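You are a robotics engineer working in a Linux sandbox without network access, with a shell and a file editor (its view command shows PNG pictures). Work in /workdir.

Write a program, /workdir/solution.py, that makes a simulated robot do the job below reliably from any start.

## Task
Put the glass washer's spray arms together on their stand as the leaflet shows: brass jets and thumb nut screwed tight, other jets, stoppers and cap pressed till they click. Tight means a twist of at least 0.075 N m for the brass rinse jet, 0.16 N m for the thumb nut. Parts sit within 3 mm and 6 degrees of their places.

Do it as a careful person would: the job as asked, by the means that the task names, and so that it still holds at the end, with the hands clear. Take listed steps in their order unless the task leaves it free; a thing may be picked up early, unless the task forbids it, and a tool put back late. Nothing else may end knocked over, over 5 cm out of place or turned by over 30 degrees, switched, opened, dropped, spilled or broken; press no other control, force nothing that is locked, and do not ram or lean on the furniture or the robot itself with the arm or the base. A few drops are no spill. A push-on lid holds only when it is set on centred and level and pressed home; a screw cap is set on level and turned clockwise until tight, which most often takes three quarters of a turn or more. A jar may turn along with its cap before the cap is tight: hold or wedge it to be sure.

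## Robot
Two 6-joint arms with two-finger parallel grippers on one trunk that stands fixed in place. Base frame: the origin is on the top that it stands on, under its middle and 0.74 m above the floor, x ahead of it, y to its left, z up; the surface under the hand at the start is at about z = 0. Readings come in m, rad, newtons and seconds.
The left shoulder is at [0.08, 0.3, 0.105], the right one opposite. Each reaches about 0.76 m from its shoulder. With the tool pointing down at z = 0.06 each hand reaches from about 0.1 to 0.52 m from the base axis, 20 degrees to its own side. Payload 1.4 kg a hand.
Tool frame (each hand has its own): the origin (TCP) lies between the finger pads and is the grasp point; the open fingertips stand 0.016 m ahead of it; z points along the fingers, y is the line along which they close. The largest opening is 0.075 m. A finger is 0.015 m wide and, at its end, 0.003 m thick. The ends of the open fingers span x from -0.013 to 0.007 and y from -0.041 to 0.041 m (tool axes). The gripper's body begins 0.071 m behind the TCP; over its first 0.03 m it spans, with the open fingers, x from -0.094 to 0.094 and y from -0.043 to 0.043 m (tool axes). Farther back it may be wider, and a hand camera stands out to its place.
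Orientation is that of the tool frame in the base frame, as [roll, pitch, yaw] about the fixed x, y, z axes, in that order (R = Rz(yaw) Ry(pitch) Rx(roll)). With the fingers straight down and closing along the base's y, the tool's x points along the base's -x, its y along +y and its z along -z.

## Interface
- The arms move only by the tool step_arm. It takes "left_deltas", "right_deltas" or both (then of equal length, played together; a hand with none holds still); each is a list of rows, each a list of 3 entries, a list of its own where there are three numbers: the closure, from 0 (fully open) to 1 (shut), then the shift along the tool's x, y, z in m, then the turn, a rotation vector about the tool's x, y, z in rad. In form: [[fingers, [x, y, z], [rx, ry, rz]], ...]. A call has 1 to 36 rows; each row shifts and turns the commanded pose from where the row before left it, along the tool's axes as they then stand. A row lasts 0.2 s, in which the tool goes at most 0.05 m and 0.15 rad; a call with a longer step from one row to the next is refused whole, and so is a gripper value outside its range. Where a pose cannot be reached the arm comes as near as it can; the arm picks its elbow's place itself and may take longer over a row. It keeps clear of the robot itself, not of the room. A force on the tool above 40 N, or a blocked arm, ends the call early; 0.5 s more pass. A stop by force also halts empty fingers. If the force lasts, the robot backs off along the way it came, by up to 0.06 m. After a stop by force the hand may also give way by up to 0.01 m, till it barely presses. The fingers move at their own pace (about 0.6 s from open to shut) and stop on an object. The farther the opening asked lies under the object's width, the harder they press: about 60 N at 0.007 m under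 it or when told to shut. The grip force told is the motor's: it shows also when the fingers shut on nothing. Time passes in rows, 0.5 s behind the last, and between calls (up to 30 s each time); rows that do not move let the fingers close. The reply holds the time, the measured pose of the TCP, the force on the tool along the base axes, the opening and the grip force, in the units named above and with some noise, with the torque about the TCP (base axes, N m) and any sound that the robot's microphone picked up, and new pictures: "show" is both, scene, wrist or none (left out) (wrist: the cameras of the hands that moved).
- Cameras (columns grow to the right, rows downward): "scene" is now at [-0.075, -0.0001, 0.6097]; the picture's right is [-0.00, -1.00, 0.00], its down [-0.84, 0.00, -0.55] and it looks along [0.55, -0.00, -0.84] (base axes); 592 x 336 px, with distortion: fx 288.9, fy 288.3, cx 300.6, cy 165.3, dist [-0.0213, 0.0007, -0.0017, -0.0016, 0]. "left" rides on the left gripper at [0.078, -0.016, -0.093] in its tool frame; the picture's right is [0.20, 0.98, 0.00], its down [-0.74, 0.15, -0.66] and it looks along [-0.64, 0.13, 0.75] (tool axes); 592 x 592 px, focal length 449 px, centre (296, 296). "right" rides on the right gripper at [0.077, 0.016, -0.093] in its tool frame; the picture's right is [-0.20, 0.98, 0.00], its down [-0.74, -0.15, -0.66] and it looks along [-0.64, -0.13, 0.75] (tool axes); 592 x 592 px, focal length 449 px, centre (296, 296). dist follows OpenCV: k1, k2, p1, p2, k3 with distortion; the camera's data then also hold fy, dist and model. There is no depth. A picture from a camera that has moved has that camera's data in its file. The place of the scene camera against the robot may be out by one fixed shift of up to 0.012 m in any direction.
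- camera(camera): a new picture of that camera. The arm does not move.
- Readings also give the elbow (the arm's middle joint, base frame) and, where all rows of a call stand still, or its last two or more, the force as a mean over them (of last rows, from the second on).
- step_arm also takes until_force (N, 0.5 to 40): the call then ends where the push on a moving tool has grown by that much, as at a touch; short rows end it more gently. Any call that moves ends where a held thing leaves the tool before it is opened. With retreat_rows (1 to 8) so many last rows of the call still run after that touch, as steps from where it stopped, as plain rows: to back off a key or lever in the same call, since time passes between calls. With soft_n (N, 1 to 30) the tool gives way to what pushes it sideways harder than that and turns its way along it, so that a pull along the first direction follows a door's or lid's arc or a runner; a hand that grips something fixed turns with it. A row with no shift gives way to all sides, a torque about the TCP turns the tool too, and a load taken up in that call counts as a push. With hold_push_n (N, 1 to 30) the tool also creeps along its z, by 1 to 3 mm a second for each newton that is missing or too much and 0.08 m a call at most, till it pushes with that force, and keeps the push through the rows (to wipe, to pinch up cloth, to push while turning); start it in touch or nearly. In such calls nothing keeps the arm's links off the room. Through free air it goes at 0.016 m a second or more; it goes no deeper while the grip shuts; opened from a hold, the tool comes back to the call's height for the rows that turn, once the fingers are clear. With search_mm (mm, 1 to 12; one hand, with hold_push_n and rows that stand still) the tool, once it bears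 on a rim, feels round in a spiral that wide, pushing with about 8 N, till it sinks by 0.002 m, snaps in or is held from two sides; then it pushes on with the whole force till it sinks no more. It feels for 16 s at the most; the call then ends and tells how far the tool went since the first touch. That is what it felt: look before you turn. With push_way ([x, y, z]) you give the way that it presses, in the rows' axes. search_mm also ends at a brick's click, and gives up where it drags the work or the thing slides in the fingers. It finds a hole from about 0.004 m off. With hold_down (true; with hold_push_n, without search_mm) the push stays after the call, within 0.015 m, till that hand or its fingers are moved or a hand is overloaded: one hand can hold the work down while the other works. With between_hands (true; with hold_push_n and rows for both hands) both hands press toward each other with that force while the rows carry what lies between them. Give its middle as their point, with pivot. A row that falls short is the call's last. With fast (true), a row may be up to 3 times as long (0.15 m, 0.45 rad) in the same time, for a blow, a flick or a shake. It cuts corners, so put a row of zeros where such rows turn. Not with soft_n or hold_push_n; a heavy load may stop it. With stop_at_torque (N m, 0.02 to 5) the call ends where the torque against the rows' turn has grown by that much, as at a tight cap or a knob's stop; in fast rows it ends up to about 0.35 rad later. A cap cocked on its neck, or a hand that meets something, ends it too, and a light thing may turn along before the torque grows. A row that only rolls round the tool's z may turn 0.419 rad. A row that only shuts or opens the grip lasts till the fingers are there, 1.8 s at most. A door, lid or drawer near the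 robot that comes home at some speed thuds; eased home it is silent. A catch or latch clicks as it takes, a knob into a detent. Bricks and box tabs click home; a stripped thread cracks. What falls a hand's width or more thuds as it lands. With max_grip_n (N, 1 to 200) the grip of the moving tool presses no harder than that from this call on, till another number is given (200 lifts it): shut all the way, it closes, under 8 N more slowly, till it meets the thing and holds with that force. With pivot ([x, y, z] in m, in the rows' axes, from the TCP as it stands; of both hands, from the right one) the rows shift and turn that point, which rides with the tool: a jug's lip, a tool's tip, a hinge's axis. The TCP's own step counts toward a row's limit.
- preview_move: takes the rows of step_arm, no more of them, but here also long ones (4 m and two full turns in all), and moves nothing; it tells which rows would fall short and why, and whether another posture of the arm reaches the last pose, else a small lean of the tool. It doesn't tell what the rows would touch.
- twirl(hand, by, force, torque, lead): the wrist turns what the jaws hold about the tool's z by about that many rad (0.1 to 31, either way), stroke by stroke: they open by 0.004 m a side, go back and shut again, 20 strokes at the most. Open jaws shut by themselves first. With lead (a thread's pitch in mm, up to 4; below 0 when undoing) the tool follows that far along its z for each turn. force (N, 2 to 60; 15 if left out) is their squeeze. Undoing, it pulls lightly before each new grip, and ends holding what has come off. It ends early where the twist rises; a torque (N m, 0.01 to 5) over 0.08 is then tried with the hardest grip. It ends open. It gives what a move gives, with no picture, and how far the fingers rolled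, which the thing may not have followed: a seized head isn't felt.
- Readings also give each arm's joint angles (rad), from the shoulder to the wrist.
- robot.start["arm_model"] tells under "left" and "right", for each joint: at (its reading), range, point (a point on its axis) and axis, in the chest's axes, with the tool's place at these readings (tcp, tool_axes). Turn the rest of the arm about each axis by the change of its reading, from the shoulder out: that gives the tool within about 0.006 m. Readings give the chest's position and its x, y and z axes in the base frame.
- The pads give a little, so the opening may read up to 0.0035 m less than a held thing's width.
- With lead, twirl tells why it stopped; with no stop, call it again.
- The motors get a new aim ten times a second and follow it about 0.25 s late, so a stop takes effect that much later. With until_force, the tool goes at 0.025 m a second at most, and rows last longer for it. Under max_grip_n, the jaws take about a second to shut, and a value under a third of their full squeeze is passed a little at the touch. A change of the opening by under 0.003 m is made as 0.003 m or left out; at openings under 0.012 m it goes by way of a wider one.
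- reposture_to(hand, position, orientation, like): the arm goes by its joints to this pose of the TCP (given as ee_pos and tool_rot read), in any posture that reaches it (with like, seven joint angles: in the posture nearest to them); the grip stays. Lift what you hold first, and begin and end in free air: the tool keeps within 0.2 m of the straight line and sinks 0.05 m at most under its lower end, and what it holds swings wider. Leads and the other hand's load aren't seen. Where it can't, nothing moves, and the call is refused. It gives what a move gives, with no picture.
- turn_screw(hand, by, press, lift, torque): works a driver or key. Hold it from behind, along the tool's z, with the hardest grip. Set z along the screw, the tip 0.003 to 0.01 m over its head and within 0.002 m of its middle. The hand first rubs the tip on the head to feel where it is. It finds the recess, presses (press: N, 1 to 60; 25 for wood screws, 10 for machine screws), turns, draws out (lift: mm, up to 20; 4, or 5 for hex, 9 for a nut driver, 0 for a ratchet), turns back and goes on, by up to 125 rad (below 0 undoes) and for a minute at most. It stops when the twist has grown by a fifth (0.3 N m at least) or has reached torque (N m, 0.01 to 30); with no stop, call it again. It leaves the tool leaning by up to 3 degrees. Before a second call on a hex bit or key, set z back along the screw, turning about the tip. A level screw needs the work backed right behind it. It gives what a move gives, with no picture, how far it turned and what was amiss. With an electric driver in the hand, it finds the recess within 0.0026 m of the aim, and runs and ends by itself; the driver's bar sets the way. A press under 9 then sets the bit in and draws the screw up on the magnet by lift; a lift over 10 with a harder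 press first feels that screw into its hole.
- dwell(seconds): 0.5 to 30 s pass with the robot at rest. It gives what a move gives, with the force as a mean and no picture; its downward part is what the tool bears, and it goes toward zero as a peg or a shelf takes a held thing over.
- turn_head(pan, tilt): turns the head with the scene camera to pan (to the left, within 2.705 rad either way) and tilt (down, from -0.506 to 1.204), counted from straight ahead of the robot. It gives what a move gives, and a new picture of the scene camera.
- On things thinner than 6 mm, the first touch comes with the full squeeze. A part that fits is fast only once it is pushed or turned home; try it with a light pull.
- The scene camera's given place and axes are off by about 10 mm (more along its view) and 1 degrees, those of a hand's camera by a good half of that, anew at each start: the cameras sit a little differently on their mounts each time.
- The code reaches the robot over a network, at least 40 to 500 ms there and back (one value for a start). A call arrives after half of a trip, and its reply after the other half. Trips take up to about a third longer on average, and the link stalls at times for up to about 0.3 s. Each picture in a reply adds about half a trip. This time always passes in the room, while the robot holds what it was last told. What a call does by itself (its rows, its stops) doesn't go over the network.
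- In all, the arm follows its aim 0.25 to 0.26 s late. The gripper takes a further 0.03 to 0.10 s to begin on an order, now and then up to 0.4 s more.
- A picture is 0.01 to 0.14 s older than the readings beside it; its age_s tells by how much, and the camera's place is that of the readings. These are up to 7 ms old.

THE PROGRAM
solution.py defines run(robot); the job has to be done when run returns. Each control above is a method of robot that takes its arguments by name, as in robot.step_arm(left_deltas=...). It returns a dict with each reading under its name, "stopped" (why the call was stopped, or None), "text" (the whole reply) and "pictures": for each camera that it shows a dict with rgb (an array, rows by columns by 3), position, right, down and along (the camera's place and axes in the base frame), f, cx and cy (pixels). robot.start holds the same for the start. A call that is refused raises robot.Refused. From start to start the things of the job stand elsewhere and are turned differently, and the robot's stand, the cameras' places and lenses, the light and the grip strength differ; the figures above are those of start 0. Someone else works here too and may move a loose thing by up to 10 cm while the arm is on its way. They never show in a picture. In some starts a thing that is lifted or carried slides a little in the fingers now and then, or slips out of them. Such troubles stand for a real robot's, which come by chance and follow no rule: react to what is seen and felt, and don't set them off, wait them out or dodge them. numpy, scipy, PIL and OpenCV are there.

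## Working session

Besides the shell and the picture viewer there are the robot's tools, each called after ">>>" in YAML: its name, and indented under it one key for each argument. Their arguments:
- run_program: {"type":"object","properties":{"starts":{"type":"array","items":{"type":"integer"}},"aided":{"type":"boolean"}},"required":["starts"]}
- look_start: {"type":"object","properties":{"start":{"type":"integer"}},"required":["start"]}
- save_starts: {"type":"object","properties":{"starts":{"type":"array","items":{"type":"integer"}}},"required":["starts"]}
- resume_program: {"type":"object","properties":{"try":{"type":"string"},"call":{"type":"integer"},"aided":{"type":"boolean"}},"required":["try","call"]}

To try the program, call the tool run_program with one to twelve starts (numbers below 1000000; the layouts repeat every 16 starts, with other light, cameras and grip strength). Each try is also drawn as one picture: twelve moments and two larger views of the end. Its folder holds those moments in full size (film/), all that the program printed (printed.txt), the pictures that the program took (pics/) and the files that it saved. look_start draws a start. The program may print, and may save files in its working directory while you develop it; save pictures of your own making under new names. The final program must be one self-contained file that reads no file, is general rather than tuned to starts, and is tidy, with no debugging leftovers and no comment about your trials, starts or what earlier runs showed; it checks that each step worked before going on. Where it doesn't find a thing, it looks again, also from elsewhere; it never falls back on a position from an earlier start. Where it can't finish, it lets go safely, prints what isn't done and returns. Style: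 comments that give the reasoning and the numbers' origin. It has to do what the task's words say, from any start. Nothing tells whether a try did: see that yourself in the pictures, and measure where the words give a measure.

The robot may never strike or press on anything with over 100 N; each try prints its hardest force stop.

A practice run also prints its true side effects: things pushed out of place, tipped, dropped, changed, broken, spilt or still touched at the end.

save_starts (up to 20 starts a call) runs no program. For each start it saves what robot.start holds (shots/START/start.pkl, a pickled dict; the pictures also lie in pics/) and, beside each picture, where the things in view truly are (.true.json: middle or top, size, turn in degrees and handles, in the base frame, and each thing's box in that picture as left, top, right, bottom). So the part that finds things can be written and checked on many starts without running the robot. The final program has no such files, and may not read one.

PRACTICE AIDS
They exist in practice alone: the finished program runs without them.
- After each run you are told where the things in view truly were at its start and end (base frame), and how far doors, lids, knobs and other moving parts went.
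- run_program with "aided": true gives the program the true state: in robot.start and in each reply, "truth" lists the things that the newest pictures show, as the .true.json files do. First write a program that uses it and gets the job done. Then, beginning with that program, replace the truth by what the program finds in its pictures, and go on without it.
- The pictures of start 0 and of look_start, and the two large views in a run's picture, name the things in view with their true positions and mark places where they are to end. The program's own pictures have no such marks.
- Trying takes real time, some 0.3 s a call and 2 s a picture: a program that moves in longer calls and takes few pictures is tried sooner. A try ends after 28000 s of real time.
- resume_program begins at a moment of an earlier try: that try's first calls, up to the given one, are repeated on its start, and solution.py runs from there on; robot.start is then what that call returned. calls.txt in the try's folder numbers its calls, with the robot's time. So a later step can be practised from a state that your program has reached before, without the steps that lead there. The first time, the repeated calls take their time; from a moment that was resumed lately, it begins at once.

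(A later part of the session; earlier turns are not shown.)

```bash
cd /workdir && cat src/10_geometry.py src/20_things.py
```

```text
"""Puts the glass washer's spray arms together on their stand."""
import contextlib
import functools
import itertools

import cv2
import numpy as np
from numpy.linalg import inv, norm
from scipy.linalg import block_diag
from scipy.spatial import ConvexHull, cKDTree
from scipy.spatial.transform import Rotation

cv2.setNumThreads(1)
MM, DEG = 1e-3, np.pi / 180
EX, EY, UP = np.eye(3)


# ---------------------------------------------------------------- poses and shapes

def rot(vector):
    """Rotation matrix of a rotation vector, or of many."""
    vector = np.asarray(vector, float)
    return Rotation.from_rotvec(vector.reshape(-1, 3)).as_matrix().reshape(vector.shape + (3,))


def turn_of(R):
    """Rotation vector of a rotation matrix, or of many."""
    return Rotation.from_matrix(R.reshape(-1, 3, 3)).as_rotvec().reshape(R.shape[:-1])


def frame(R=np.eye(3), p=(0, 0, 0)):
    M = np.zeros(np.broadcast_shapes(np.shape(R)[:-2], np.shape(p)[:-1]) + (4, 4))
    M[..., :3, :3], M[..., :3, 3], M[..., 3, 3] = R, p, 1
    return M


def apply(M, points):
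    return points @ np.swapaxes(M[..., :3, :3], -1, -2) + (M[..., None, :3, 3] if M.ndim > 2 else M[:3, 3])


def nudge(M, step):
    """The pose shifted by step[:3] and turned about its own origin by step[3:], in the outer axes."""
    step = np.asarray(step, float)
    return frame(rot(step[..., 3:]) @ M[..., :3, :3], M[..., :3, 3] + step[..., :3])


def offset(A, B):
    """The step for which nudge(B, step) is A."""
    turn = turn_of(A[..., :3, :3] @ np.swapaxes(B[..., :3, :3], -1, -2))
    return np.concatenate([A[..., :3, 3] - B[..., :3, 3], turn], -1)


def raised(M, height):
    return frame(M[..., :3, :3], M[..., :3, 3] + np.multiply.outer(height, UP))


def level(M):
    """The pose set flat on the table."""
    return frame(rot(np.arctan2(M[1, 0], M[0, 0]) * UP), M[:3, 3] * [1, 1, 0])


def unit(v):
    return v / np.maximum(norm(v, axis=-1, keepdims=True), 1e-12)


def heading(angle):
    return np.stack([np.cos(angle), np.sin(angle), np.zeros_like(angle)], -1)


def lever(arm):
    """Turns a small shift and turn about one point into those about a point `arm` away from it."""
    L = np.eye(6)
    L[:3, 3:] = np.cross(arm, np.eye(3))
    return L


def spread(shift, turn):
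    """Covariance of a pose from standard deviations in mm and degrees (one number or three each)."""
    return np.diag(np.r_[np.broadcast_to(shift, 3) * MM, np.broadcast_to(turn, 3) * DEG] ** 2)


def along(starts, spans, step):
    """Points every `step` along straight pieces, and the direction at each."""
    counts = np.maximum(1, np.round(norm(spans, axis=1) / step)).astype(int)
    piece = np.repeat(np.arange(len(counts)), counts)
    share = (np.arange(len(piece)) - (np.cumsum(counts) - counts)[piece] + .5) / counts[piece]
    return starts[piece] + share[:, None] * spans[piece], unit(spans)[piece]


class Lathe:
    """A turned shape: its closed (radius, height) profile in mm, going out, up and in again.

    The circles at the corners listed in `smooth` show in a picture only as part of the silhouette.
    """

    def __init__(self, profile, at=(0, 0, 0), smooth=()):
        self.profile, self.at, self.smooth = np.array(profile, float) * MM, np.array(at, float) * MM, smooth
        self.spans = np.roll(self.profile, -1, 0) - self.profile
        self.normals = unit(self.spans[:, ::-1] * [1, -1])
        self.off_axis = 2 * self.profile[:, 0] + self.spans[:, 0] > 0
        ring = heading(np.arange(12) * 30 * DEG)
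        self.corners = np.vstack([r * ring + z * UP for r, z in self.profile]) + self.at

    def edges(self, eye, step):
        eye = eye - self.at
        points, ways = [], []
        for i, (r, z) in enumerate(self.profile):
            if r > 0:
                out = heading(np.linspace(0, 2 * np.pi, max(10, int(2 * np.pi * r / step)), endpoint=False))
                a, b = (nr * (out @ eye - r) + nz * (eye[2] - z) > 0 for nr, nz in self.normals[[i - 1, i]])
                out = out[a ^ b if i in self.smooth else a | b]
                points.append(r * out + z * UP)
                ways.append(out[:, [1, 0, 2]] * [-1, 1, 0])
            nr, nz = self.normals[i]
            grazing = (r - nz / nr * (eye[2] - z)) / max(np.hypot(*eye[:2]), 1e-9) if nr > .05 else 1
            if abs(grazing) < 1:
                p, d = along(self.profile[[i]], self.spans[[i]], step)
                for out in heading(np.arctan2(eye[1], eye[0]) + np.arccos(grazing) * np.array([1, -1])):
                    points.append(p @ [out, UP])
                    ways.append(d @ [out, UP])
        return np.vstack(points) + self.at, np.vstack(ways)

    def hides(self, points, rays):
        """Whether each ray meets one of the cones that make up the surface."""
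        o, v = (points - self.at).T[:, :, None], rays.T[:, :, None]
        (r, z), (dr, dz) = self.profile[self.off_axis].T, self.spans[self.off_axis].T
        dz = np.where(np.abs(dz) < 1e-6, 1e-6, dz)
        r0, rv = r + dr / dz * (o[2] - z), dr / dz * v[2]
        a, b = v[0] ** 2 + v[1] ** 2 - rv ** 2, o[0] * v[0] + o[1] * v[1] - r0 * rv
        disc = b * b - a * (o[0] ** 2 + o[1] ** 2 - r0 ** 2)
        t = (np.sqrt(np.maximum(disc, 0)) * [[[1]], [[-1]]] - b) / a
        share = (o[2] + t * v[2] - z) / dz
        return ((disc > 0) & (t > .6 * MM) & (share >= 0) & (share <= 1)).any((0, 2))

    def dots(self, step):
        return np.vstack([r * heading(np.linspace(0, 2 * np.pi, int(7 * r / step) + 2)[1:]) + z * UP
                          for r, z in along(self.profile, self.spans, step / 2)[0]]) + self.at


class Block:
    """The convex hull of corners given in mm. Of a plain one only the silhouette shows."""

    def __init__(self, corners, plain=False):
        hull = ConvexHull(np.array(corners, float) * MM)
        planes, self.corners = hull.equations, hull.points[hull.vertices]
        ribs = np.array([(*np.delete(face, k), i, j) for i, face in enumerate(hull.simplices)
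                         for k, j in enumerate(hull.neighbors[i]) if j > i and planes[i, :3] @ planes[j, :3] < .9999])
        self.starts = hull.points[ribs[:, 0]]
        self.spans = hull.points[ribs[:, 1]] - self.starts
        self.sides = planes[ribs[:, 2:]]
        self.smooth = plain | (self.sides[:, :, :3].prod(1).sum(1) > .8)
        self.planes, self.faces = np.unique(planes.round(6), axis=0), hull.points[hull.simplices]

    def edges(self, eye, step):
        a, b = (self.sides @ np.r_[eye, 1] > 0).T
        shown = np.where(self.smooth, a ^ b, a | b)
        return along(self.starts[shown], self.spans[shown], step)

    def hides(self, points, rays):
        rate = rays @ self.planes[:, :3].T + 1e-12
        t = -(points @ self.planes[:, :3].T + self.planes[:, 3] + .1 * MM) / rate
        return np.where(rate > 0, t, np.inf).min(1) > np.maximum(np.where(rate < 0, t, -np.inf).max(1), 0)

    def dots(self, step):
        a, b, c = self.faces.transpose(1, 0, 2)
        faces = np.repeat(self.faces, (norm(np.cross(b - a, c - a), axis=1) / step ** 2 / 3).astype(int), 0)
        inner = np.einsum('nk,nki->ni', np.random.default_rng(0).dirichlet([1, 1, 1], len(faces)), faces)
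        return np.vstack([self.corners, along(self.starts, self.spans, step)[0], inner])


class Wire:
    """A line through points given in mm."""

    def __init__(self, corners):
        self.corners = np.array(corners, float) * MM

    def edges(self, eye, step):
        return along(self.corners[:-1], np.diff(self.corners, axis=0), step)

    def hides(self, points, rays):
        return np.zeros(len(points), bool)

    def dots(self, step):
        return self.edges(None, step)[0]


def box(xs, ys, zs, plain=False):
    return Block(list(itertools.product(xs, ys, zs)), plain)


def tube(radius, low, high, bore=0, at=(0, 0, 0)):
    return Lathe([(bore, low), (radius, low), (radius, high), (bore, high)], at)


class Body:
    """Several shapes as one. `dots` are points about `step` apart on its surface, `few_dots` some of them."""

    ribs = 0  # by how much the true outline waves about that of the shapes

    def __init__(self, shapes, step=3.5 * MM):
        self.shapes, self.corners = shapes, np.vstack([shape.corners for shape in shapes])
        self.middles = np.array([shape.corners.mean(0) for shape in shapes])
        self.radii = np.array([norm(shape.corners - m, axis=1).max() for shape, m in zip(shapes, self.middles)])
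        self.middle = (self.corners.min(0) + self.corners.max(0)) / 2
        self.radius = norm(self.corners - self.middle, axis=1).max()
        self.long = bool(self.radius > .05)
        dots = np.vstack([shape.dots(step) for shape in shapes])
        self.dots, self.few_dots = (dots[np.unique((dots / cell).round(), axis=0, return_index=True)[1]]
                                    for cell in (step, 9 * MM))

    def hides(self, points, eye):
        rays, hidden = unit(eye - points), np.zeros(len(points), bool)
        apart = self.middles[:, None] - points
        near = (apart ** 2).sum(2) - np.maximum((apart * rays).sum(2), 0) ** 2 < self.radii[:, None] ** 2
        for shape, some in zip(self.shapes, near):
            if some.any():
                hidden[some] |= shape.hides(points[some], rays[some])
        return hidden

    def outline(self, eye, step):
        """Points on the edges that can be seen from `eye`, and the edge's direction at each."""
        points, ways = map(np.vstack, zip(*(shape.edges(eye, step) for shape in self.shapes)))
        seen = ~self.hides(points, eye)
        return points[seen], ways[seen]


class Thing:
    """A body at a pose. `score` is how well it fitted in the closest picture so far, at `scale` pixels a metre."""

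    def __init__(self, kind, pose):
        self.kind, self.pose, self.score, self.scale = kind, pose, 0, 0

    @property
    def middle(self):
        return apply(self.pose, self.kind.middle)

    @property
    def dots(self):
        return apply(self.pose, self.kind.dots)

    def correct(self, change):
        self.pose = nudge(self.pose, change)

    def hides(self, points, eye):
        back = inv(self.pose)
        return self.kind.hides(apply(back, points), apply(back, eye))


# ---------------------------------------------------------------- the things, in mm as measured in close pictures

class Part(Body):
    """A kind of part. Its origin is the middle of its underside and z is its axis.

    width is what the fingers span and grips are the heights on the axis where the pads may take it. hue is
    the logarithm of red and of blue over green, and shade the range of the logarithm of its brightness over
    the table's. A shiny part takes on the hue of what it stands on. weight is in newtons, from the arm's sag.
    """

    def __init__(self, name, shapes, width, grips, hue=(0, 0), shade=(-3, 1), shiny=False, weight=0):
        super().__init__(shapes)
        self.name, self.width, self.grips = name, width * MM, np.array(grips) * MM
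        self.hue, self.hue_range, self.shade, self.weight = np.array(hue), .65 if shiny else .28, shade, weight
        self.height = self.corners[:, 2].max()
        self.hull = box(*zip(self.corners.min(0) / MM, self.corners.max(0) / MM))


def collar(radius, height):
    """A piece that goes on the spindle, with its chamfered bore."""
    return Lathe([(8.3, 0), (radius, 0), (radius, height), (8.3, height), (7.45, height - .85), (7.45, .85)],
                 smooth=(0, 3))


def spray_arm(hub, length, width, rounding, bevel, top, nipple, nipples):
    """The shapes of an arm along x; length and width are halves, nipple is (radius, top)."""
    plan = [(15, width)] + [(length - rounding * (1 - np.sin(a)), width - rounding * (1 - np.cos(a)))
                            for a in np.arange(4) * 30 * DEG]
    levels = (bevel, 3), (0, 3 + bevel), (0, top - bevel), (bevel, top)
    r, z = nipple
    shapes = [collar(*hub)]
    for end in 1, -1:
        shapes.append(Block([(end * (x - inset), side * (y - inset), level)
                             for x, y in plan for side in (1, -1) for inset, level in levels], plain=True))
        shapes += [Lathe([(0, top), (r, top), (r, z - 1.4), (r - 1.4, z), (r / 2, z), (0, z)], (end * x, 0, 0), (1, 2))
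                   for x in nipples]
    return shapes


def fork(across, outer, inner, seat, top, at):
    """The two tapered ears of one of the stand's forks, `at` from the spindle; they part along x or along y."""
    ear = (inner, seat), (outer, seat), (outer, top), (outer - 1, top), (inner, top - 5)
    return [Block([((side * u, at + d) if across == 'x' else (at + d, side * u)) + (z,)
                   for u, z in ear for d in (-4.6, 4.6)], plain=True) for side in (1, -1)]


def stand_shapes():
    """The low forks lie on x and the tall ones on y."""
    shapes = [box((-145, 145), (-28, 28), (0, 8)),
              Lathe([(0, 8), (15.5, 8), (15.5, 26.4), (7, 26.4), (7, 122.2), (5.5, 123.7), (3.9, 123.7), (3.9, 147),
                     (2.9, 148), (0, 148)])]
    for end in 1, -1:
        low, tall = end * 92.2 + np.array([-4.6, 4.6]), end * 85.3 + np.array([-4.6, 4.6])
        shapes += [box((-27, 27), (end * 28, end * 135), (0, 8)), box(low, (-20.2, 20.2), (8, 38.3), True),
                   box((-7.5, 7.5), tall, (8, 91.9), True), box((-13.2, 13.2), tall, (91.9, 96.8), True)]
        shapes += fork('y', 20.2, 16, 38.3, 49.6, end * 92.2) + fork('x', 13.2, 9, 96.8, 107.6, end * 85.3)
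    return shapes


def arm_board_shapes():
    """Four pegs, and two cradles for each arm."""
    shapes = [tube(4.9, 8, 13.4, at=(x, -95.3, 0)) for x in (101, 25, -40, -105)]
    for x, (y, half) in itertools.product((-88.5, 88.5), ((80.5, 19.2), (-10, 12.4))):
        shapes.append(box((x - 3.4, x + 3.4), (y - half, y + half), (8, 19.7), True))
        shapes += [box((x - 3.4, x + 3.4), (y + side * half, y + side * (half - 2.6)), (19.7, 25), True)
                   for side in (1, -1)]
    return shapes


def rounded(half_x, half_y, radius, z):
    turn = np.arange(4) * 30 * DEG
    quarter = np.c_[half_x - radius * (1 - np.cos(turn)), half_y - radius * (1 - np.sin(turn)), np.full(4, z)]
    half = np.vstack([quarter, quarter[::-1] * [-1, 1, 1]])
    return np.vstack([half, half * [-1, -1, 1], half[:1]])


JET_SHAPES = [Lathe([(0, 9), (5.2, 9), (5.2, 0), (9, 0), (9, 13.6), (1.9, 16.8), (0, 16.8)])]
BLUE_JET = Part('blue jet', JET_SHAPES, 18, (7.5, 9.5), (-.4, .52))
ORANGE_JET = Part('orange jet', JET_SHAPES, 18, (7.5, 9.5), (.6, -.57))
CAP = Part('red cap', [Lathe([(0, 9), (4.5, 9), (4.5, 0), (9, 0), (9, 12.5), (6.25, 14.8), (0, 16)], smooth=(5,))],
           18, (7.5, 9.5), (1, -.08))
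STOPPER = Part('stopper', [Lathe([(0, 0), (4.5, 0), (5.9, 1.4), (5.9, 9), (11, 9), (11, 20), (9.5, 21.5), (0, 21.5)],
                                 smooth=(2,))], 22, (13.5, 16.5, 18), shade=(-4, -.7))
BRASS_JET = Part('brass jet', [Block([9.8 * heading(a) + z * UP for a in np.arange(6) * 60 * DEG for z in (0, 10.9)]),
                               Lathe([(0, 10.9), (7.7, 10.9), (7.7, 14), (4, 18), (1, 18), (1, 14), (0, 14)],
                                     smooth=(2,)),
                               Lathe([(0, 0), (4.5, 0), (4.5, .1), (0, .1)])], 17, (7.5, 9), (.2, -.55))
RING = Part('ring', [collar(16, 8.8)], 32, (7, 8.5, 10), shade=(-.7, 1))
SLEEVE = Part('sleeve', [collar(13.55, 22)], 27, (8, 11, 14), shiny=True, weight=.5)
NUT = Part('thumb nut', [Lathe([(5.2, 0), (16.4, 0), (16.4, 14), (5.2, 14), (4.2, 13), (4.2, 1)], smooth=(0, 3))],
           33, (7.5, 9.5), shiny=True, weight=.5)
NUT.ribs = .5 * MM
# The turns of each thread, the twist asked for (N m), and a squeeze (N) at which the pads slip at about twice that.
THREADS = {BRASS_JET: (3, .075, 25), NUT: (6, .16, 35)}
WASH_NIPPLES, RINSE_NIPPLES, END_HOLE = (52.3, 78.5, 104.7), (58.5, 114.1), 130.6
WASH_ARM = Part('wash arm', spray_arm((21, 25.4), 145.3, 15, 13.7, 1, 17.6, (4.9, 26.9), WASH_NIPPLES)
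                + [Wire(6.7 * heading(np.arange(19) * 20 * DEG) + [x, 0, 17.6]) for x in (END_HOLE, -END_HOLE)],
                42, (12, 17, 21), weight=1.4)
RINSE_ARM = Part('rinse arm', spray_arm((16.9, 18.6), 128.4, 7.6, 3, 2.2, 16.8, (3.95, 24.8), RINSE_NIPPLES),
                 34, (9, 12, 15), weight=1.2)
STAND, SPINDLE_SHOULDER, SPINDLE_TOP = Body(stand_shapes()), 123.7, 148
BOARD_HALF, FOOT_HALVES, BOARD_TOP = np.array([.15, .13]), np.array([[.145, .028], [.027, .135]]), 8 * MM
BOARD = box((-150, 150), (-130, 130), (0, 8), True)
ARM_FIXTURES = Body(arm_board_shapes())
JET_FIXTURES = Body([tube(10.4, 8, 18.5, 6.7, (-104.8, y, 0)) for y in (30.2, 90.4)])
ARM_BOARD, JET_BOARD = (Body([BOARD] + fixtures.shapes, 20 * MM) for fixtures in (ARM_FIXTURES, JET_FIXTURES))
TUB = Body([Block(np.vstack([rounded(145, 110, 15, 85), rounded(130, 97, 15, 0)]))], 10 * MM)
LEAFLET = Body([Block([(x + d, y, z) for x, z in ((0, 1), (136, 270)) for y in (-211, 211) for d in (0, 1)]),
                Wire([(4, -200, 10), (4, 200, 10)])], 12 * MM)

# A finger in the tool's axes, with y counted from its pad. It is flat towards +x and flares out towards -x.
FINGER = [[(x, y, z) for xs, thick, z in levels for x in xs for y in (0, thick)] for levels in (
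    (((-4, 7), 2.8, 16), ((-30, 7), 7.6, -11)), (((-30, 7), 7.6, -11), ((-62, 7), 22, -45)),
    (((-90, 7), 24, -45), ((-90, 7), 24, -67)))]
FINGERS = [Body([Block(np.array(piece) * [1, side, 1]) for piece in FINGER], 20 * MM) for side in (1, -1)]
FINGER_BACK = [(7, 0, 16), (-3.96, 0, 16), (-16.57, .11, 2.42), (-51.83, 2.49, -36)]
FINGER_SIDE = [(7, 0, 16), (7, 2.8, 16), (7, 7.58, -11.16), (7, 23.28, -49)]
RAIL = Body([box((-89, 7), (-44, 44), (-86, -58))], 20 * MM)
MOTOR = Block([31 * heading(a) + [-44, 0, z] for a in np.arange(8) * 45 * DEG for z in (-86, -205)])
WRIST = Block([45 * heading(a) + [-44, 0, z] for a in np.arange(8) * 45 * DEG for z in (-135, -275)])
ROBOT = [Thing(Body([tube(radius, 0, top)], 12 * MM), frame(p=at))  # the head's post and the arms' feet
         for radius, top, at in ((60, 400, (0, 0, 0)), (52, 200, (.06, .3, 0)), (52, 200, (.06, -.3, 0)))]
```

```bash
cd /workdir && cat src/30_vision.py src/40_chain.py
```

```text
# ---------------------------------------------------------------- finding a body in a picture

def sample(image, uv):
    """The image at sub-pixel places; zero outside it."""
    flat = uv.reshape(-1, 2).astype(np.float32)
    padded = np.vstack([flat, np.zeros((-len(flat) % 1024 + 1024, 2), np.float32)]).reshape(-1, 1024, 2)
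    values = cv2.remap(image, padded, None, cv2.INTER_LINEAR).reshape((-1,) + image.shape[2:])
    return values[:len(flat)].reshape(uv.shape[:-1] + image.shape[2:])


def edge_weight(contrast):
    """0 to 1. Grain and soft shadows change the brightness by under 3 % a pixel, true edges by over 10 %."""
    return contrast ** 2 / (contrast ** 2 + .045 ** 2)


def agreement(field, normals):
    """From 1 where the edge field runs as the normals say to -1 where it crosses them."""
    u, v = np.moveaxis(normals, -1, 0)
    return field[..., 0] * (u * u - v * v) + field[..., 1] * 2 * u * v


def camera_pose(picture):
    axes = np.array([picture['right'], picture['down'], picture['along']]).T
    return frame(rot(turn_of(axes)), picture['position'])


class Fit:
    """Where a body was found.

    info and pull are the normal equations of the edges alone about `pose`. `score` is the share of the edges
    that showed where they should, and `all_round` that share among those running in the worst direction: a
    part mistaken for a piece of some straight edge has a good score but is poor all round.
    """

    def __init__(self, pose, info=np.zeros((6, 6)), pull=np.zeros(6), score=0, all_round=0):
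        self.pose, self.info, self.pull, self.score, self.all_round = pose, info, pull, score, all_round


class View:
    """One picture, its camera's pose, and which of its pixels are free of the hand."""

    def __init__(self, picture):
        self.rgb, self.f, self.pose = picture['rgb'], picture['f'], camera_pose(picture)
        self.centre = np.array([picture['cx'], picture['cy']]) - .5
        if 'dist' in picture:
            lens = [np.array([[self.f, 0, self.centre[0]], [0, fy, self.centre[1]], [0, 0, 1]])
                    for fy in (picture['fy'], self.f)]
            self.rgb = cv2.undistort(self.rgb, lens[0], np.array(picture['dist'], float), None, lens[1])
        self.smooth = cv2.GaussianBlur(self.rgb.astype(np.float32), (0, 0), .8)
        self.free = np.pad(np.ones(np.subtract(self.rgb.shape[:2], 6), np.float32), 3)
        self.fields = {}

    @property
    def eye(self):
        return self.pose[:3, 3]

    def project(self, points):
        local = (points - self.eye) @ self.pose[:3, :3]
        return self.centre + self.f * local[..., :2] / np.maximum(local[..., 2:], MM)

    def scale(self, points):
        """Pixels per metre at these points."""
        return self.f / np.maximum((points - self.eye) @ self.pose[:3, 2], MM)

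    def ground(self, uv, height):
        """Where the rays of these pixels come down to a height; rays that don't end far away."""
        rays = np.concatenate([(uv - self.centre) / self.f, np.ones_like(uv[..., :1])], -1) @ self.pose[:3, :3].T
        return self.eye + rays * ((height - self.eye[2]) / np.minimum(rays[..., 2], -1e-3))[..., None]

    def shows(self, points):
        return sample(self.free, self.project(points)) > .99

    def colours(self):
        """Hue and shade of each pixel, as Part gives them. White is the brightest of what is nearly grey."""
        logs = np.log(self.smooth + 3)
        grey = logs[self.free > 0][::17]
        grey = grey[np.ptp(grey, axis=1) <= max(.35, np.percentile(np.ptp(grey, axis=1), 10))]
        logs = logs - np.median(grey[grey[:, 1] >= np.percentile(grey[:, 1], 75)], 0)
        return logs @ np.array([[1, 0, 0], [-1, -1, 1], [0, 1, 0]], np.float32)

    def silhouette(self, things, grow=0):
        mask = np.zeros(self.free.shape, np.uint8)
        for thing in things:
            for shape in thing.kind.shapes:
                corners = apply(thing.pose, shape.corners)
                corners = self.project(corners[(corners - self.eye) @ self.pose[:3, 2] > 10 * MM])
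                if len(corners):
                    cv2.fillConvexPoly(mask, cv2.convexHull(corners.round().astype(np.int32)), 1)
        return cv2.dilate(mask, np.ones((2 * grow + 1,) * 2, np.uint8)) > 0

    def field(self, blur):
        """The direction of the edges as (cos, sin) of twice their normal's angle, scaled by their weight."""
        if blur not in self.fields:
            if blur:
                self.fields[blur] = cv2.GaussianBlur(self.field(0), (0, 0), blur) * np.hypot(1, blur / 1.5)
            else:
                gx, gy = (cv2.Sobel(self.smooth, cv2.CV_32F, *d) / 8 for d in ((1, 0), (0, 1)))
                double = np.dstack([(gx * gx - gy * gy).sum(2), (2 * gx * gy).sum(2)])
                power = norm(double, axis=2) + 1e-6
                weight = edge_weight(np.sqrt(power) / (self.smooth.mean(2) + 25))
                self.fields[0] = double * (weight * self.free / power)[..., None]
        return self.fields[blur]

    def edges(self, body, M, gap, others):
        """Points about `gap` pixels apart on the edges that neither the hand nor other things hide."""
        step = gap * norm(apply(M, body.middle) - self.eye) / self.f
        points, ways = body.outline(apply(inv(M), self.eye), step)
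        placed = apply(M, points)
        seen = self.shows(placed)
        for other in others:
            seen[seen] = ~other.hides(placed[seen], self.eye)
        return points[seen], ways[seen]

    def draw(self, points, ways, M):
        """Where a body's edge points lie in the room and in the picture, and their normals in the picture."""
        placed = apply(M, points)
        uv = self.project(placed)
        return placed, uv, unit(self.project(apply(M, points + ways * 1e-4)) - uv)[..., ::-1] * [-1, 1]

    def seek(self, uv, normals, reach):
        """How many pixels along each normal the nearest clear edge lies, and that edge's weight."""
        steps = np.arange(-reach - 2, reach + 2.1, .5)
        line = uv[:, None] + steps[:, None] * normals[:, None]
        side = (normals[:, ::-1] * [1.5, -1.5])[:, None]
        profile = sum(sample(self.smooth, line + k * side) for k in (-1, 0, 1)) / 3
        slope = norm(profile[:, 2:] - profile[:, :-2], axis=2)
        before, here, after = slope[:, :-2], slope[:, 1:-1], slope[:, 2:]
        free = cv2.erode(sample(self.free, line), np.ones((1, 7), np.uint8))[:, 2:-2] > .99
        contrast = here / (profile.mean(2)[:, 2:-2] + 25)
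        weight = edge_weight(contrast) * ((here >= before) & (here > after) & free)
        place = steps[2:-2] + .25 * np.clip((before - after) / np.minimum(before - 2 * here + after, -1e-9), -1, 1)
        best = np.arange(len(uv)), (weight * contrast ** .25 * np.exp(-(steps[2:-2] / reach) ** 2)).argmax(1)
        found = sample(self.field(0), uv + place[best][:, None] * normals)
        return place[best], weight[best] * np.clip(agreement(unit(found), normals), 0, 1) ** 2

    def rates(self, points, normals, M):
        """Pixels that each point moves along its normal per shift and turn of the body."""
        local = (points - self.eye) @ self.pose[:3, :3]
        g = np.c_[normals, -(normals * local[:, :2]).sum(1) / local[:, 2]] * self.f / local[:, 2:]
        g = g @ self.pose[:3, :3].T
        return np.c_[g, np.cross(points - M[:3, 3], g)]

    def fit(self, body, M, doubt, prior=None, reaches=(5, 3, 2, 2), gap=4, others=()):
        """Draws the body from M onto the picture's edges; it is expected at `prior` with covariance `doubt`."""
        prior, hold = M if prior is None else prior, inv(doubt)
        for reach in reaches:
            points, uv, normals = self.draw(*self.edges(body, M, gap, others), M)
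            if len(points) < 8:
                return Fit(M)
            miss, weight = self.seek(uv, normals, reach)
            J, astray, step = self.rates(points, normals, M), offset(M, prior), np.zeros(6)
            for width in reach / np.arange(1, 5):
                # Neighbouring points share their errors, so a long outline counts as no more than 60 of them.
                w = weight / (1 + ((miss - J @ step) / width) ** 2) ** 2 * min(1, 60 / len(points))
                info = J.T @ (J * w[:, None])
                step = np.linalg.solve(info + hold, J.T @ (w * miss) - hold @ astray)
            M, miss = nudge(M, step), miss - J @ step
        shown = weight ** (.5 if body.ribs else 1) * np.exp(-.5 * (miss / np.hypot(1, body.ribs * self.scale(points))) ** 2)
        facing = (normals @ heading(np.arange(8) * np.pi / 8)[:, :2].T) ** 4
        return Fit(M, info, J.T @ (w * miss), shown.sum() / (len(shown) + 4), (shown @ facing / (facing.sum(0) + 2)).min())

    def strays(self, thing):
        """The length of the edges inside a thing's outline that it doesn't explain, over that of its own."""
        own = self.draw(*self.edges(thing.kind, thing.pose, 1.5, ()), thing.pose)[1]
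        inside = np.argwhere(self.silhouette([thing]))[::3, ::-1]
        if not len(own) or not len(inside):
            return 1
        inside = inside[cKDTree(own).query(inside)[0] > 2.5 + 2 * thing.kind.ribs * self.scale(thing.middle)]
        return (norm(self.field(0)[inside[:, 1], inside[:, 0]], axis=1) ** 3).sum() / (1.5 * len(own))

    def match(self, points, ways, poses, blur):
        """A quick measure of how many of these edge points lie on the picture's edges, for many poses."""
        _, uv, normals = self.draw(points, ways, poses)
        return agreement(sample(self.field(blur), uv), normals).sum(-1)

    def find(self, body, prior, doubt, gap=4, others=()):
        """Like fit, for any doubt: random poses are first bred towards the edges, from blurred to sharp."""
        points, ways = self.edges(body, prior, gap, others)
        if len(points) < 8:
            return Fit(prior)
        points, ways = points[::1 + len(points) // 120], ways[::1 + len(points) // 120]
        J = self.rates(*self.draw(points, ways, prior)[::2], prior)
        mean, cover, hold, rng = np.zeros(6), doubt, inv(doubt), np.random.default_rng(0)
        for _ in range(5):
            blur = np.sqrt(((J @ cover) * J).sum(1).mean()) / 3
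            if blur < .8:
                break
            steps = rng.multivariate_normal(mean, 1.5 * cover, int(np.clip(200 * blur, 200, 1500)), method='eigh')
            merit = self.match(points, ways, nudge(prior, steps), min(round(blur), 6))
            best = steps[np.argsort(((steps @ hold) * steps).sum(1) / 10 - merit)[:len(steps) // 100 + 10]]
            mean, cover = best[:6].mean(0), np.cov(best.T) + .02 * cover
        return self.fit(body, nudge(prior, mean), doubt, prior, gap=gap, others=others)


# ---------------------------------------------------------------- an arm's joints

JOINTS = [0, 1, 3, 4, 5, 6]  # the third of the seven readings is a joint that these arms don't have


def angle_about(axis, a, b):
    """The turn about the axis that takes a towards b."""
    return np.arctan2(np.cross(a, b) @ axis, (a * b).sum(-1) - (a @ axis) * (b @ axis))


class Chain:
    """An upright joint, three parallel ones, and two whose axes cross in the wrist."""

    def __init__(self, start, hand):
        model, chest = start['arm_model'][hand], np.array(start['chest position'])
        self.at, self.range = (np.array(model[key])[JOINTS] for key in ('at', 'range'))
        self.points, self.axes = np.array(model['point'])[JOINTS] + chest, unit(np.array(model['axis'])[JOINTS])
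        self.rest = frame(rot(turn_of(np.array(model['tool_axes']).T)), model['tcp'] + chest)
        self.twists = frame(np.cross(np.eye(3), self.axes[:, None]), np.cross(self.points, self.axes))
        self.twists[:, 3, 3] = 0
        self.wrist = self.points[5] + self.axes[5] * ((self.points[4] - self.points[5]) @ self.axes[5])

    def turns(self, q):
        d = (q - self.at)[..., None, None]
        return np.moveaxis(np.eye(4) + np.sin(d) * self.twists + (1 - np.cos(d)) * (self.twists @ self.twists), -3, 0)

    def tool(self, q, bends=(np.eye(4),) * 7):
        """The tool's pose; bends are small displacements before each joint and before the tool."""
        M = bends[6] @ self.rest
        for bend, turn in zip(bends[5::-1], self.turns(q)[::-1]):
            M = bend @ turn @ M
        return M

    def rates(self, q):
        """How the tool moves per displacement before each joint and before the tool, and per turn of each joint."""
        links = [np.eye(4), *itertools.accumulate(self.turns(q), np.matmul)]
        tcp = apply(links[6], self.rest[:3, 3])
        per_bend = np.array([lever(tcp - apply(link, point)) @ np.kron(np.eye(2), link[:3, :3])
                             for link, point in zip(links, [*self.points, self.rest[:3, 3]])])
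        return per_bend, np.einsum('jab,jb->aj', per_bend[:6, :, 3:], self.axes)

    def joints(self, M):
        """The joint angles for one tool pose or for many; not a number where the arm is too short."""
        (up, across, _, _, sway, roll), (foot, shoulder, elbow, knuckle) = self.axes, self.points[:4]
        move = M @ inv(self.rest)
        wrist = move[..., :3, :3] @ self.wrist + move[..., :3, 3]
        d0 = angle_about(up, np.cross(across, UP), wrist - foot)
        back = rot(-d0[..., None] * up)
        R, wrist = back @ move[..., :3, :3], (back @ (wrist - foot)[..., None])[..., 0] + foot
        lean = angle_about(sway, across, roll)
        d4 = np.sign(lean) * np.arccos(np.clip(R @ roll @ across, -1, 1)) - lean
        pitch = angle_about(across, rot(d4[..., None] * sway) @ roll, R @ roll)
        d5 = angle_about(roll, (rot(pitch[..., None] * across) @ sway)[..., None, :] @ R, sway)[..., 0]
        reach = wrist - rot(pitch[..., None] * across) @ (self.wrist - knuckle) - shoulder
        upper, fore = elbow - shoulder, knuckle - elbow
        cosine = ((reach ** 2).sum(-1) - upper @ upper - fore @ fore) / (2 * norm(upper) * norm(fore))
        d2 = np.arccos(np.where(np.abs(cosine) < 1, cosine, np.nan)) - angle_about(across, upper, fore)
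        d1 = angle_about(across, upper + rot(np.nan_to_num(d2)[..., None] * across) @ fore, reach)
        q = self.at + np.stack([d0, d1, d2, pitch - d1 - d2, d4, d5], -1)
        middle = self.range.mean(1)
        return (q - middle + np.pi) % (2 * np.pi) - np.pi + middle

    def slack(self, q):
        """How far the nearest joint is from its stop; below zero where the pose is out of reach."""
        return np.nan_to_num(np.minimum(q - self.range[:, 0], self.range[:, 1] - q).min(-1), nan=-1)
```

```bash
cd /workdir && cat src/50_arm.py
```

```text
# ---------------------------------------------------------------- moving an arm

# A moving joint trails its command by a fixed angle (rad; the shoulder by more, the more it bears) and by a time (s).
FRICTION = np.array([5.5, 0, 12, 10.5, 10, 10]) * 1e-3
LAG = np.array([0, .08, .08, .22, .22, .2])
STIFFNESS = np.array([80, 80, 80, 10, 10, 10])  # N m for each rad that a joint is held back from its command
ROW = .2


class Setback(Exception):
    """A step went wrong in a way that a new attempt may put right."""


class Arm:
    """One arm: its readings, the estimate of how far they are off, and moves that allow for friction.

    `error` holds a small displacement before each joint and before the tool (7 x 6), half of each joint's
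    backlash (6), and what is left over near the present posture (6).
    """

    def __init__(self, robot, hand):
        self.robot, self.hand, self.chain = robot, hand, Chain(robot.start, hand)
        self.side = 1 if hand == 'left' else -1
        self.uncalibrate()
        self.play = np.zeros(6)  # -1 to 1: where each joint is in its backlash
        self.opening, self.held, self.q, self.heard = .075, None, None, ''
        self.read(robot.start)
        self.command, self.bias, self.looked_from = self.q, np.zeros(6), self.q
        view = View(robot.start['pictures'][hand])
        self.told_mount, self.mount = inv(self.chain.tool(self.q)) @ view.pose, self.find_mount(view)
        eye = self.mount[:3, 3] / MM + [4, 0, -12]
        self.lens = Block(list(itertools.product((-17, 17), repeat=3)) @ self.mount[:3, :3].T + eye)
        self.sight = Block([eye, *itertools.product((8, 18), (-8, 8), (-3, 0))])
        self.rod = Block([end + corner for end in (eye, np.array([-18, 0, -115]))
                          for corner in itertools.product((-6, 6), repeat=3)])

    def uncalibrate(self):
        self.error = np.r_[np.zeros(42), 4e-3, np.zeros(11)]
        self.correct(0)

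    def doubt(self):
        """2 mm and 0.6 degrees a link and 1.2 degrees a joint add up to the 2 to 6 degrees told for the tool."""
        links = [spread(2, .6) + np.outer(*[np.r_[0, 0, 0, axis]] * 2) * .02 ** 2 for axis in self.chain.axes]
        return block_diag(*links, spread(2, .6), np.eye(6) * 2e-3 ** 2, LOCAL_DOUBT)

    def correct(self, change):
        self.error = self.error + change
        places = frame(p=[*self.chain.points, self.chain.rest[:3, 3]])
        self.bends = nudge(places, self.error[:42].reshape(7, 6) + np.outer(np.arange(7) == 6, self.error[48:]))
        self.bends = self.bends @ inv(places)

    def rates(self):
        """How the camera moves with each entry of `error`."""
        per_bend, per_joint = self.chain.rates(self.q)
        return lever(self.camera[:3, 3] - self.pose[:3, 3]) @ np.hstack([*per_bend, -per_joint * self.play, per_bend[6]])

    def find_mount(self, view):
        """The camera's true place on the hand, from where the edges of the open fingers show."""
        wires = Body([Wire((np.array(line) + [0, self.width / 2 / MM, 0]) * [1, side, 1])
                      for line in (FINGER_SIDE, FINGER_BACK) for side in (1, -1)])
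        told = self.chain.tool(self.q)
        doubt = lever(told[:3, 3] - view.eye) @ spread(4, .45) @ lever(told[:3, 3] - view.eye).T
        fits = [view.fit(wires, nudge(told, np.r_[view.pose[:3, :2] @ shift * MM, 0, 0, 0]), doubt, told,
                         reaches=(12, 8, 5, 3, 2, 2)) for shift in itertools.product((-5, 0, 5), repeat=2)]
        return inv(max(fits, key=lambda fit: fit.score).pose) @ view.pose

    def read(self, reply):
        told = frame(Rotation.from_euler('xyz', reply[self.hand + '_tool_rot']).as_matrix(), reply[self.hand + '_ee_pos'])
        q = self.chain.joints(told)
        if self.q is not None:
            self.play = np.clip(self.play + (q - self.q) / 4e-3, -1, 1)
        self.q, self.reply, self.heard = q, reply, self.heard + str(reply.get('heard', ''))
        self.width, self.torque = reply[self.hand + '_width'], np.array(reply[self.hand + '_torque'])

    @property
    def angles(self):
        """The joints' angles beyond their backlash."""
        return self.q - self.error[42:48] * self.play

    @property
    def pose(self):
        return self.pose_at(self.angles)

    @property
    def camera(self):
        return self.pose @ self.mount

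    def pose_at(self, angles):
        return self.chain.tool(angles, self.bends)

    def angles_for(self, M):
        """The joint angles at which the tool truly has this pose, or these poses."""
        q = self.chain.joints(M @ inv(self.pose) @ self.chain.tool(self.angles))
        for _ in range(3):
            q = np.where(np.isnan(q), self.angles, q)
            q = self.chain.joints(M @ inv(self.pose_at(q)) @ self.chain.tool(q))
        return q

    def fingers(self):
        return [Thing(body, self.pose @ frame(p=side * self.width / 2 * EY)) for body, side in zip(FINGERS, (1, -1))]

    def row(self, step=np.eye(4)):
        return [float(np.clip(1 - self.opening / .075, 0, 1)), step[:3, 3].tolist(), turn_of(step[:3, :3]).tolist()]

    def rows_through(self, aims, fast=False):
        """Rows that take the joints' command through these angles, one each, or more where one would be too long."""
        aims = np.clip(aims, *(self.chain.range + [.004, -.004]).T)
        poses, rows = self.chain.tool(np.vstack([self.command, aims])), []
        for before, after in zip(poses, poses[1:]):
            way = offset(after, before)
            count = int(max(norm(way[:3]) / .049, norm(way[3:]) / .148) / (1 + 2 * fast)) + 1
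            parts = nudge(before, np.outer(np.linspace(0, 1, count + 1), way))
            rows += map(self.row, inv(parts[:-1]) @ parts[1:])
        self.command = aims[-1]
        return rows

    def play_rows(self, rows, **options):
        """Returns why the rows ended early, if they did."""
        for first in range(0, len(rows), 36):
            reply = self.robot.step_arm(**{self.hand + '_deltas': rows[first:first + 36]}, **options)
            self.read(reply)
            trouble = reply['stopped'] or next((key for key in reply if 'out of reach' in key), None)
            if trouble:
                self.resync()
                return trouble

    def resync(self):
        """No reading tells where a stop left the command, but a move to the present pose sets it to that."""
        position, orientation, like = (self.reply[self.hand + key] for key in ('_ee_pos', '_tool_rot', '_joint angles'))
        self.command = self.q
        with contextlib.suppress(self.robot.Refused):
            self.read(self.robot.reposture_to(hand=self.hand, position=position, orientation=orientation, like=like))

    def friction(self, q):
        """The shoulder's share is 0.052 rad for each metre that the wrist stands out."""
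        wrist = apply(self.chain.tool(q) @ inv(self.chain.rest), self.chain.wrist[None])[..., 0, :]
        return FRICTION + np.multiply.outer(norm((wrist - self.chain.points[1])[..., :2], axis=-1), [0, .052, 0, 0, 0, 0])

    def timed(self, path, pace, fast):
        """The joint angles row by row along a list of them: `pace` metres a row, and less at both ends."""
        path = np.vstack([self.angles, path])
        poses = self.chain.tool(path)
        moves = norm(offset(poses[1:], poses[:-1]).reshape(-1, 2, 3), axis=2)
        turn = np.minimum(.12, 5 * pace) * (1 + fast)
        rows = np.r_[0, np.cumsum(np.maximum(moves[:, 0] / pace, moves[:, 1] / turn) + 1e-6)]
        count = int(rows[-1] + min(2, 3 * rows[-1])) + 1
        speed = np.minimum(np.minimum(np.arange(count), np.arange(count)[::-1]) + .5, 2)
        times = np.r_[0, np.cumsum(speed)] / speed.sum() * rows[-1]
        return np.array([np.interp(times, rows, joint) for joint in path.T]).T

    def follow(self, path, pace=.015, free=True, push=0, twist=0, fast=False):
        """Goes through a list of joint angles. Each joint's command leads by as much as the joint trails.

        In free air the command then goes back to the joint, which would otherwise slip on at the next jolt.
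        A held part is pushed down with `push` all the way, and tried with `twist` at the end.
        """
        if np.isnan(path).any():
            return 'a pose is out of reach'
        q = self.timed(path, pace, fast)
        steps = np.pad(np.diff(q, axis=0) * (np.ptp(q, axis=0) > 1e-3), ((1, 1), (0, 0)))
        aims, way = [], np.zeros(6)
        bias = self.bias + (self.load(push - self.held.kind.weight) if self.held else 0)
        for here, friction, before, after in zip(q, self.friction(q), steps, steps[1:]):
            way = np.where(np.abs(after) > 1e-4, np.sign(after), way)
            aim = here + bias + (friction + self.error[42:48]) * way + LAG * (before + after) / (2 * ROW)
            aims.append(np.where(way, aim, self.command))
        aims += [aims[-1] + (self.load(0, twist, q[-1]) if twist else 0)] * 2 + [aims[-1] - friction * way] * free
        trouble = self.play_rows(self.rows_through(aims, fast), fast=fast)
        if free and not trouble:
            self.bias = self.bias + .2 * np.clip(q[-1] - self.angles, -.01, .01) * np.abs(way)
            if np.abs(q[-1] - self.angles).max() > .04:  # friction and sag leave a quarter of that at the most
                self.resync()
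        return trouble

    def load(self, force, twist=0, q=None):
        """By how much the command must pass the joints for the held part to push down, and clockwise, so hard."""
        q = self.q if q is None else q
        rates = lever(self.pose_at(q)[:3, :3] @ self.held.pose[:3, 3]) @ self.chain.rates(q)[1]
        return -(force * rates[2] + twist * rates[5]) / STIFFNESS

    def way(self, start, *goals):
        """Joint angles along the straight lines from one pose to the next."""
        poses = []
        for before, goal in zip([start, *goals], goals):
            way = offset(goal, before)
            poses.append(nudge(before, np.outer(np.linspace(0, 1, int(norm(way[:3]) / .008) + 2)[1:], way)))
        path = self.angles_for(np.vstack(poses))
        if self.chain.slack(path).min() < .012:
            raise Setback('a pose is out of reach')
        return path

    def go(self, path, pace=.015, **options):
        trouble = self.follow(path, pace, **options)
        if trouble:
            raise Setback(trouble)

    def move(self, *goals, **options):
        self.go(self.way(self.pose, *goals), **options)

    def shifted(self, point, shift, joints):
        """The joint angles at which a point of the tool is shifted so, if only these joints move."""
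        rates = (lever(self.pose[:3, :3] @ point) @ self.chain.rates(self.q)[1])[:3, joints]
        angles = self.angles
        angles[joints] += np.linalg.lstsq(rates, shift, rcond=None)[0]
        return angles

    def settle(self, place, point, across, up, tries=4):
        """Brings a point of the tool to a place, within these tolerances.

        A joint stops up to 0.005 rad from its aim whenever it moves. So few of them move: the wrist, which has
        the shortest lever, and the shoulder for the height.
        """
        for left in range(tries, -1, -1):
            miss = place - apply(self.pose, point)
            if not left or norm(miss[:2]) < across and abs(miss[2]) < up:
                return
            joints = [1, 3, 4] if norm(miss[:2]) < 4 * MM else [0, 1, 2]
            change = self.shifted(point, miss, joints) - self.angles
            change[np.abs(change) * .25 < .45 * np.where(np.arange(6) == 1, up, across)] = 0
            self.go([self.angles + change])

    def grip(self, opening, force=200):
        """Opens or shuts the fingers, after taking off any push that the arm would then give in to."""
        strained = np.abs(self.command - self.bias - self.q).max() > .015
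        rows = self.rows_through([self.q + self.bias] * 2) if strained else []
        self.opening, self.held = opening, None if opening else self.held
        self.play_rows(rows + [self.row()], max_grip_n=force)

    def let_go(self, room):
        self.grip(min(self.width + room, .075))

    def picture(self):
        """A new picture. The joints may have crept since the last reading; its camera's place tells how far."""
        picture = self.robot.camera(camera=self.hand)['pictures'][self.hand]
        self.q = self.chain.joints(camera_pose(picture) @ inv(self.told_mount))
        return picture

    def gaps(self, poses, opening, points, floor, load=None):
        """For each tool pose, how far the hand and its load keep from these points and from the floor, and how far
        the points keep from the camera's line of sight to the pads.

        The pieces far from the finger tips are less well placed, so they count as a little larger.
        """
        pieces = [(shape, frame(p=side * opening / 2 * EY), margin) for finger, side in zip(FINGERS, (1, -1))
                  for shape, margin in zip(finger.shapes, (0, 1.5 * MM, 4 * MM))]
        pieces += [(shape, np.eye(4), 4 * MM) for shape in (RAIL.shapes[0], MOTOR, WRIST, self.lens, self.rod)]
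        if load:
            pieces.append((load.kind.hull, load.pose, 0))
        local = ((points - poses[:, None, :3, 3]) @ poses[:, :3, :3]).astype(np.float32).transpose(2, 0, 1).copy()

        def distance(shape, M):
            corners, planes = apply(M, shape.corners), shape.planes @ inv(M)
            near, least = np.ones(local.shape[1:], bool), np.full(len(poses), 30 * MM)
            for axis, low, high in zip(local, corners.min(0) - 25 * MM, corners.max(0) + 25 * MM):
                near &= (axis > low) & (axis < high)
            np.minimum.at(least, near.nonzero()[0], (planes[:, :3] @ local[:, near] + planes[:, 3:]).max(0))
            return least

        gap, height = np.min([distance(shape, M) - margin for shape, M, margin in pieces], 0), 1
        # The robot refuses poses that have the middle of the gripper's rail within 135 mm of the arm's own foot.
        gap = np.minimum(gap, norm((poses @ np.r_[RAIL.middle, 1])[:, :2] - self.chain.points[0, :2], axis=1) - .136)
        for shape, M, margin in pieces:
            placed = apply(poses @ M, shape.corners)
            height = np.minimum(height, (placed[..., 2] - floor(placed, .01 * (margin > 0) + .003)).min(1) - margin)
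        return gap, height, distance(self.sight, np.eye(4))
```

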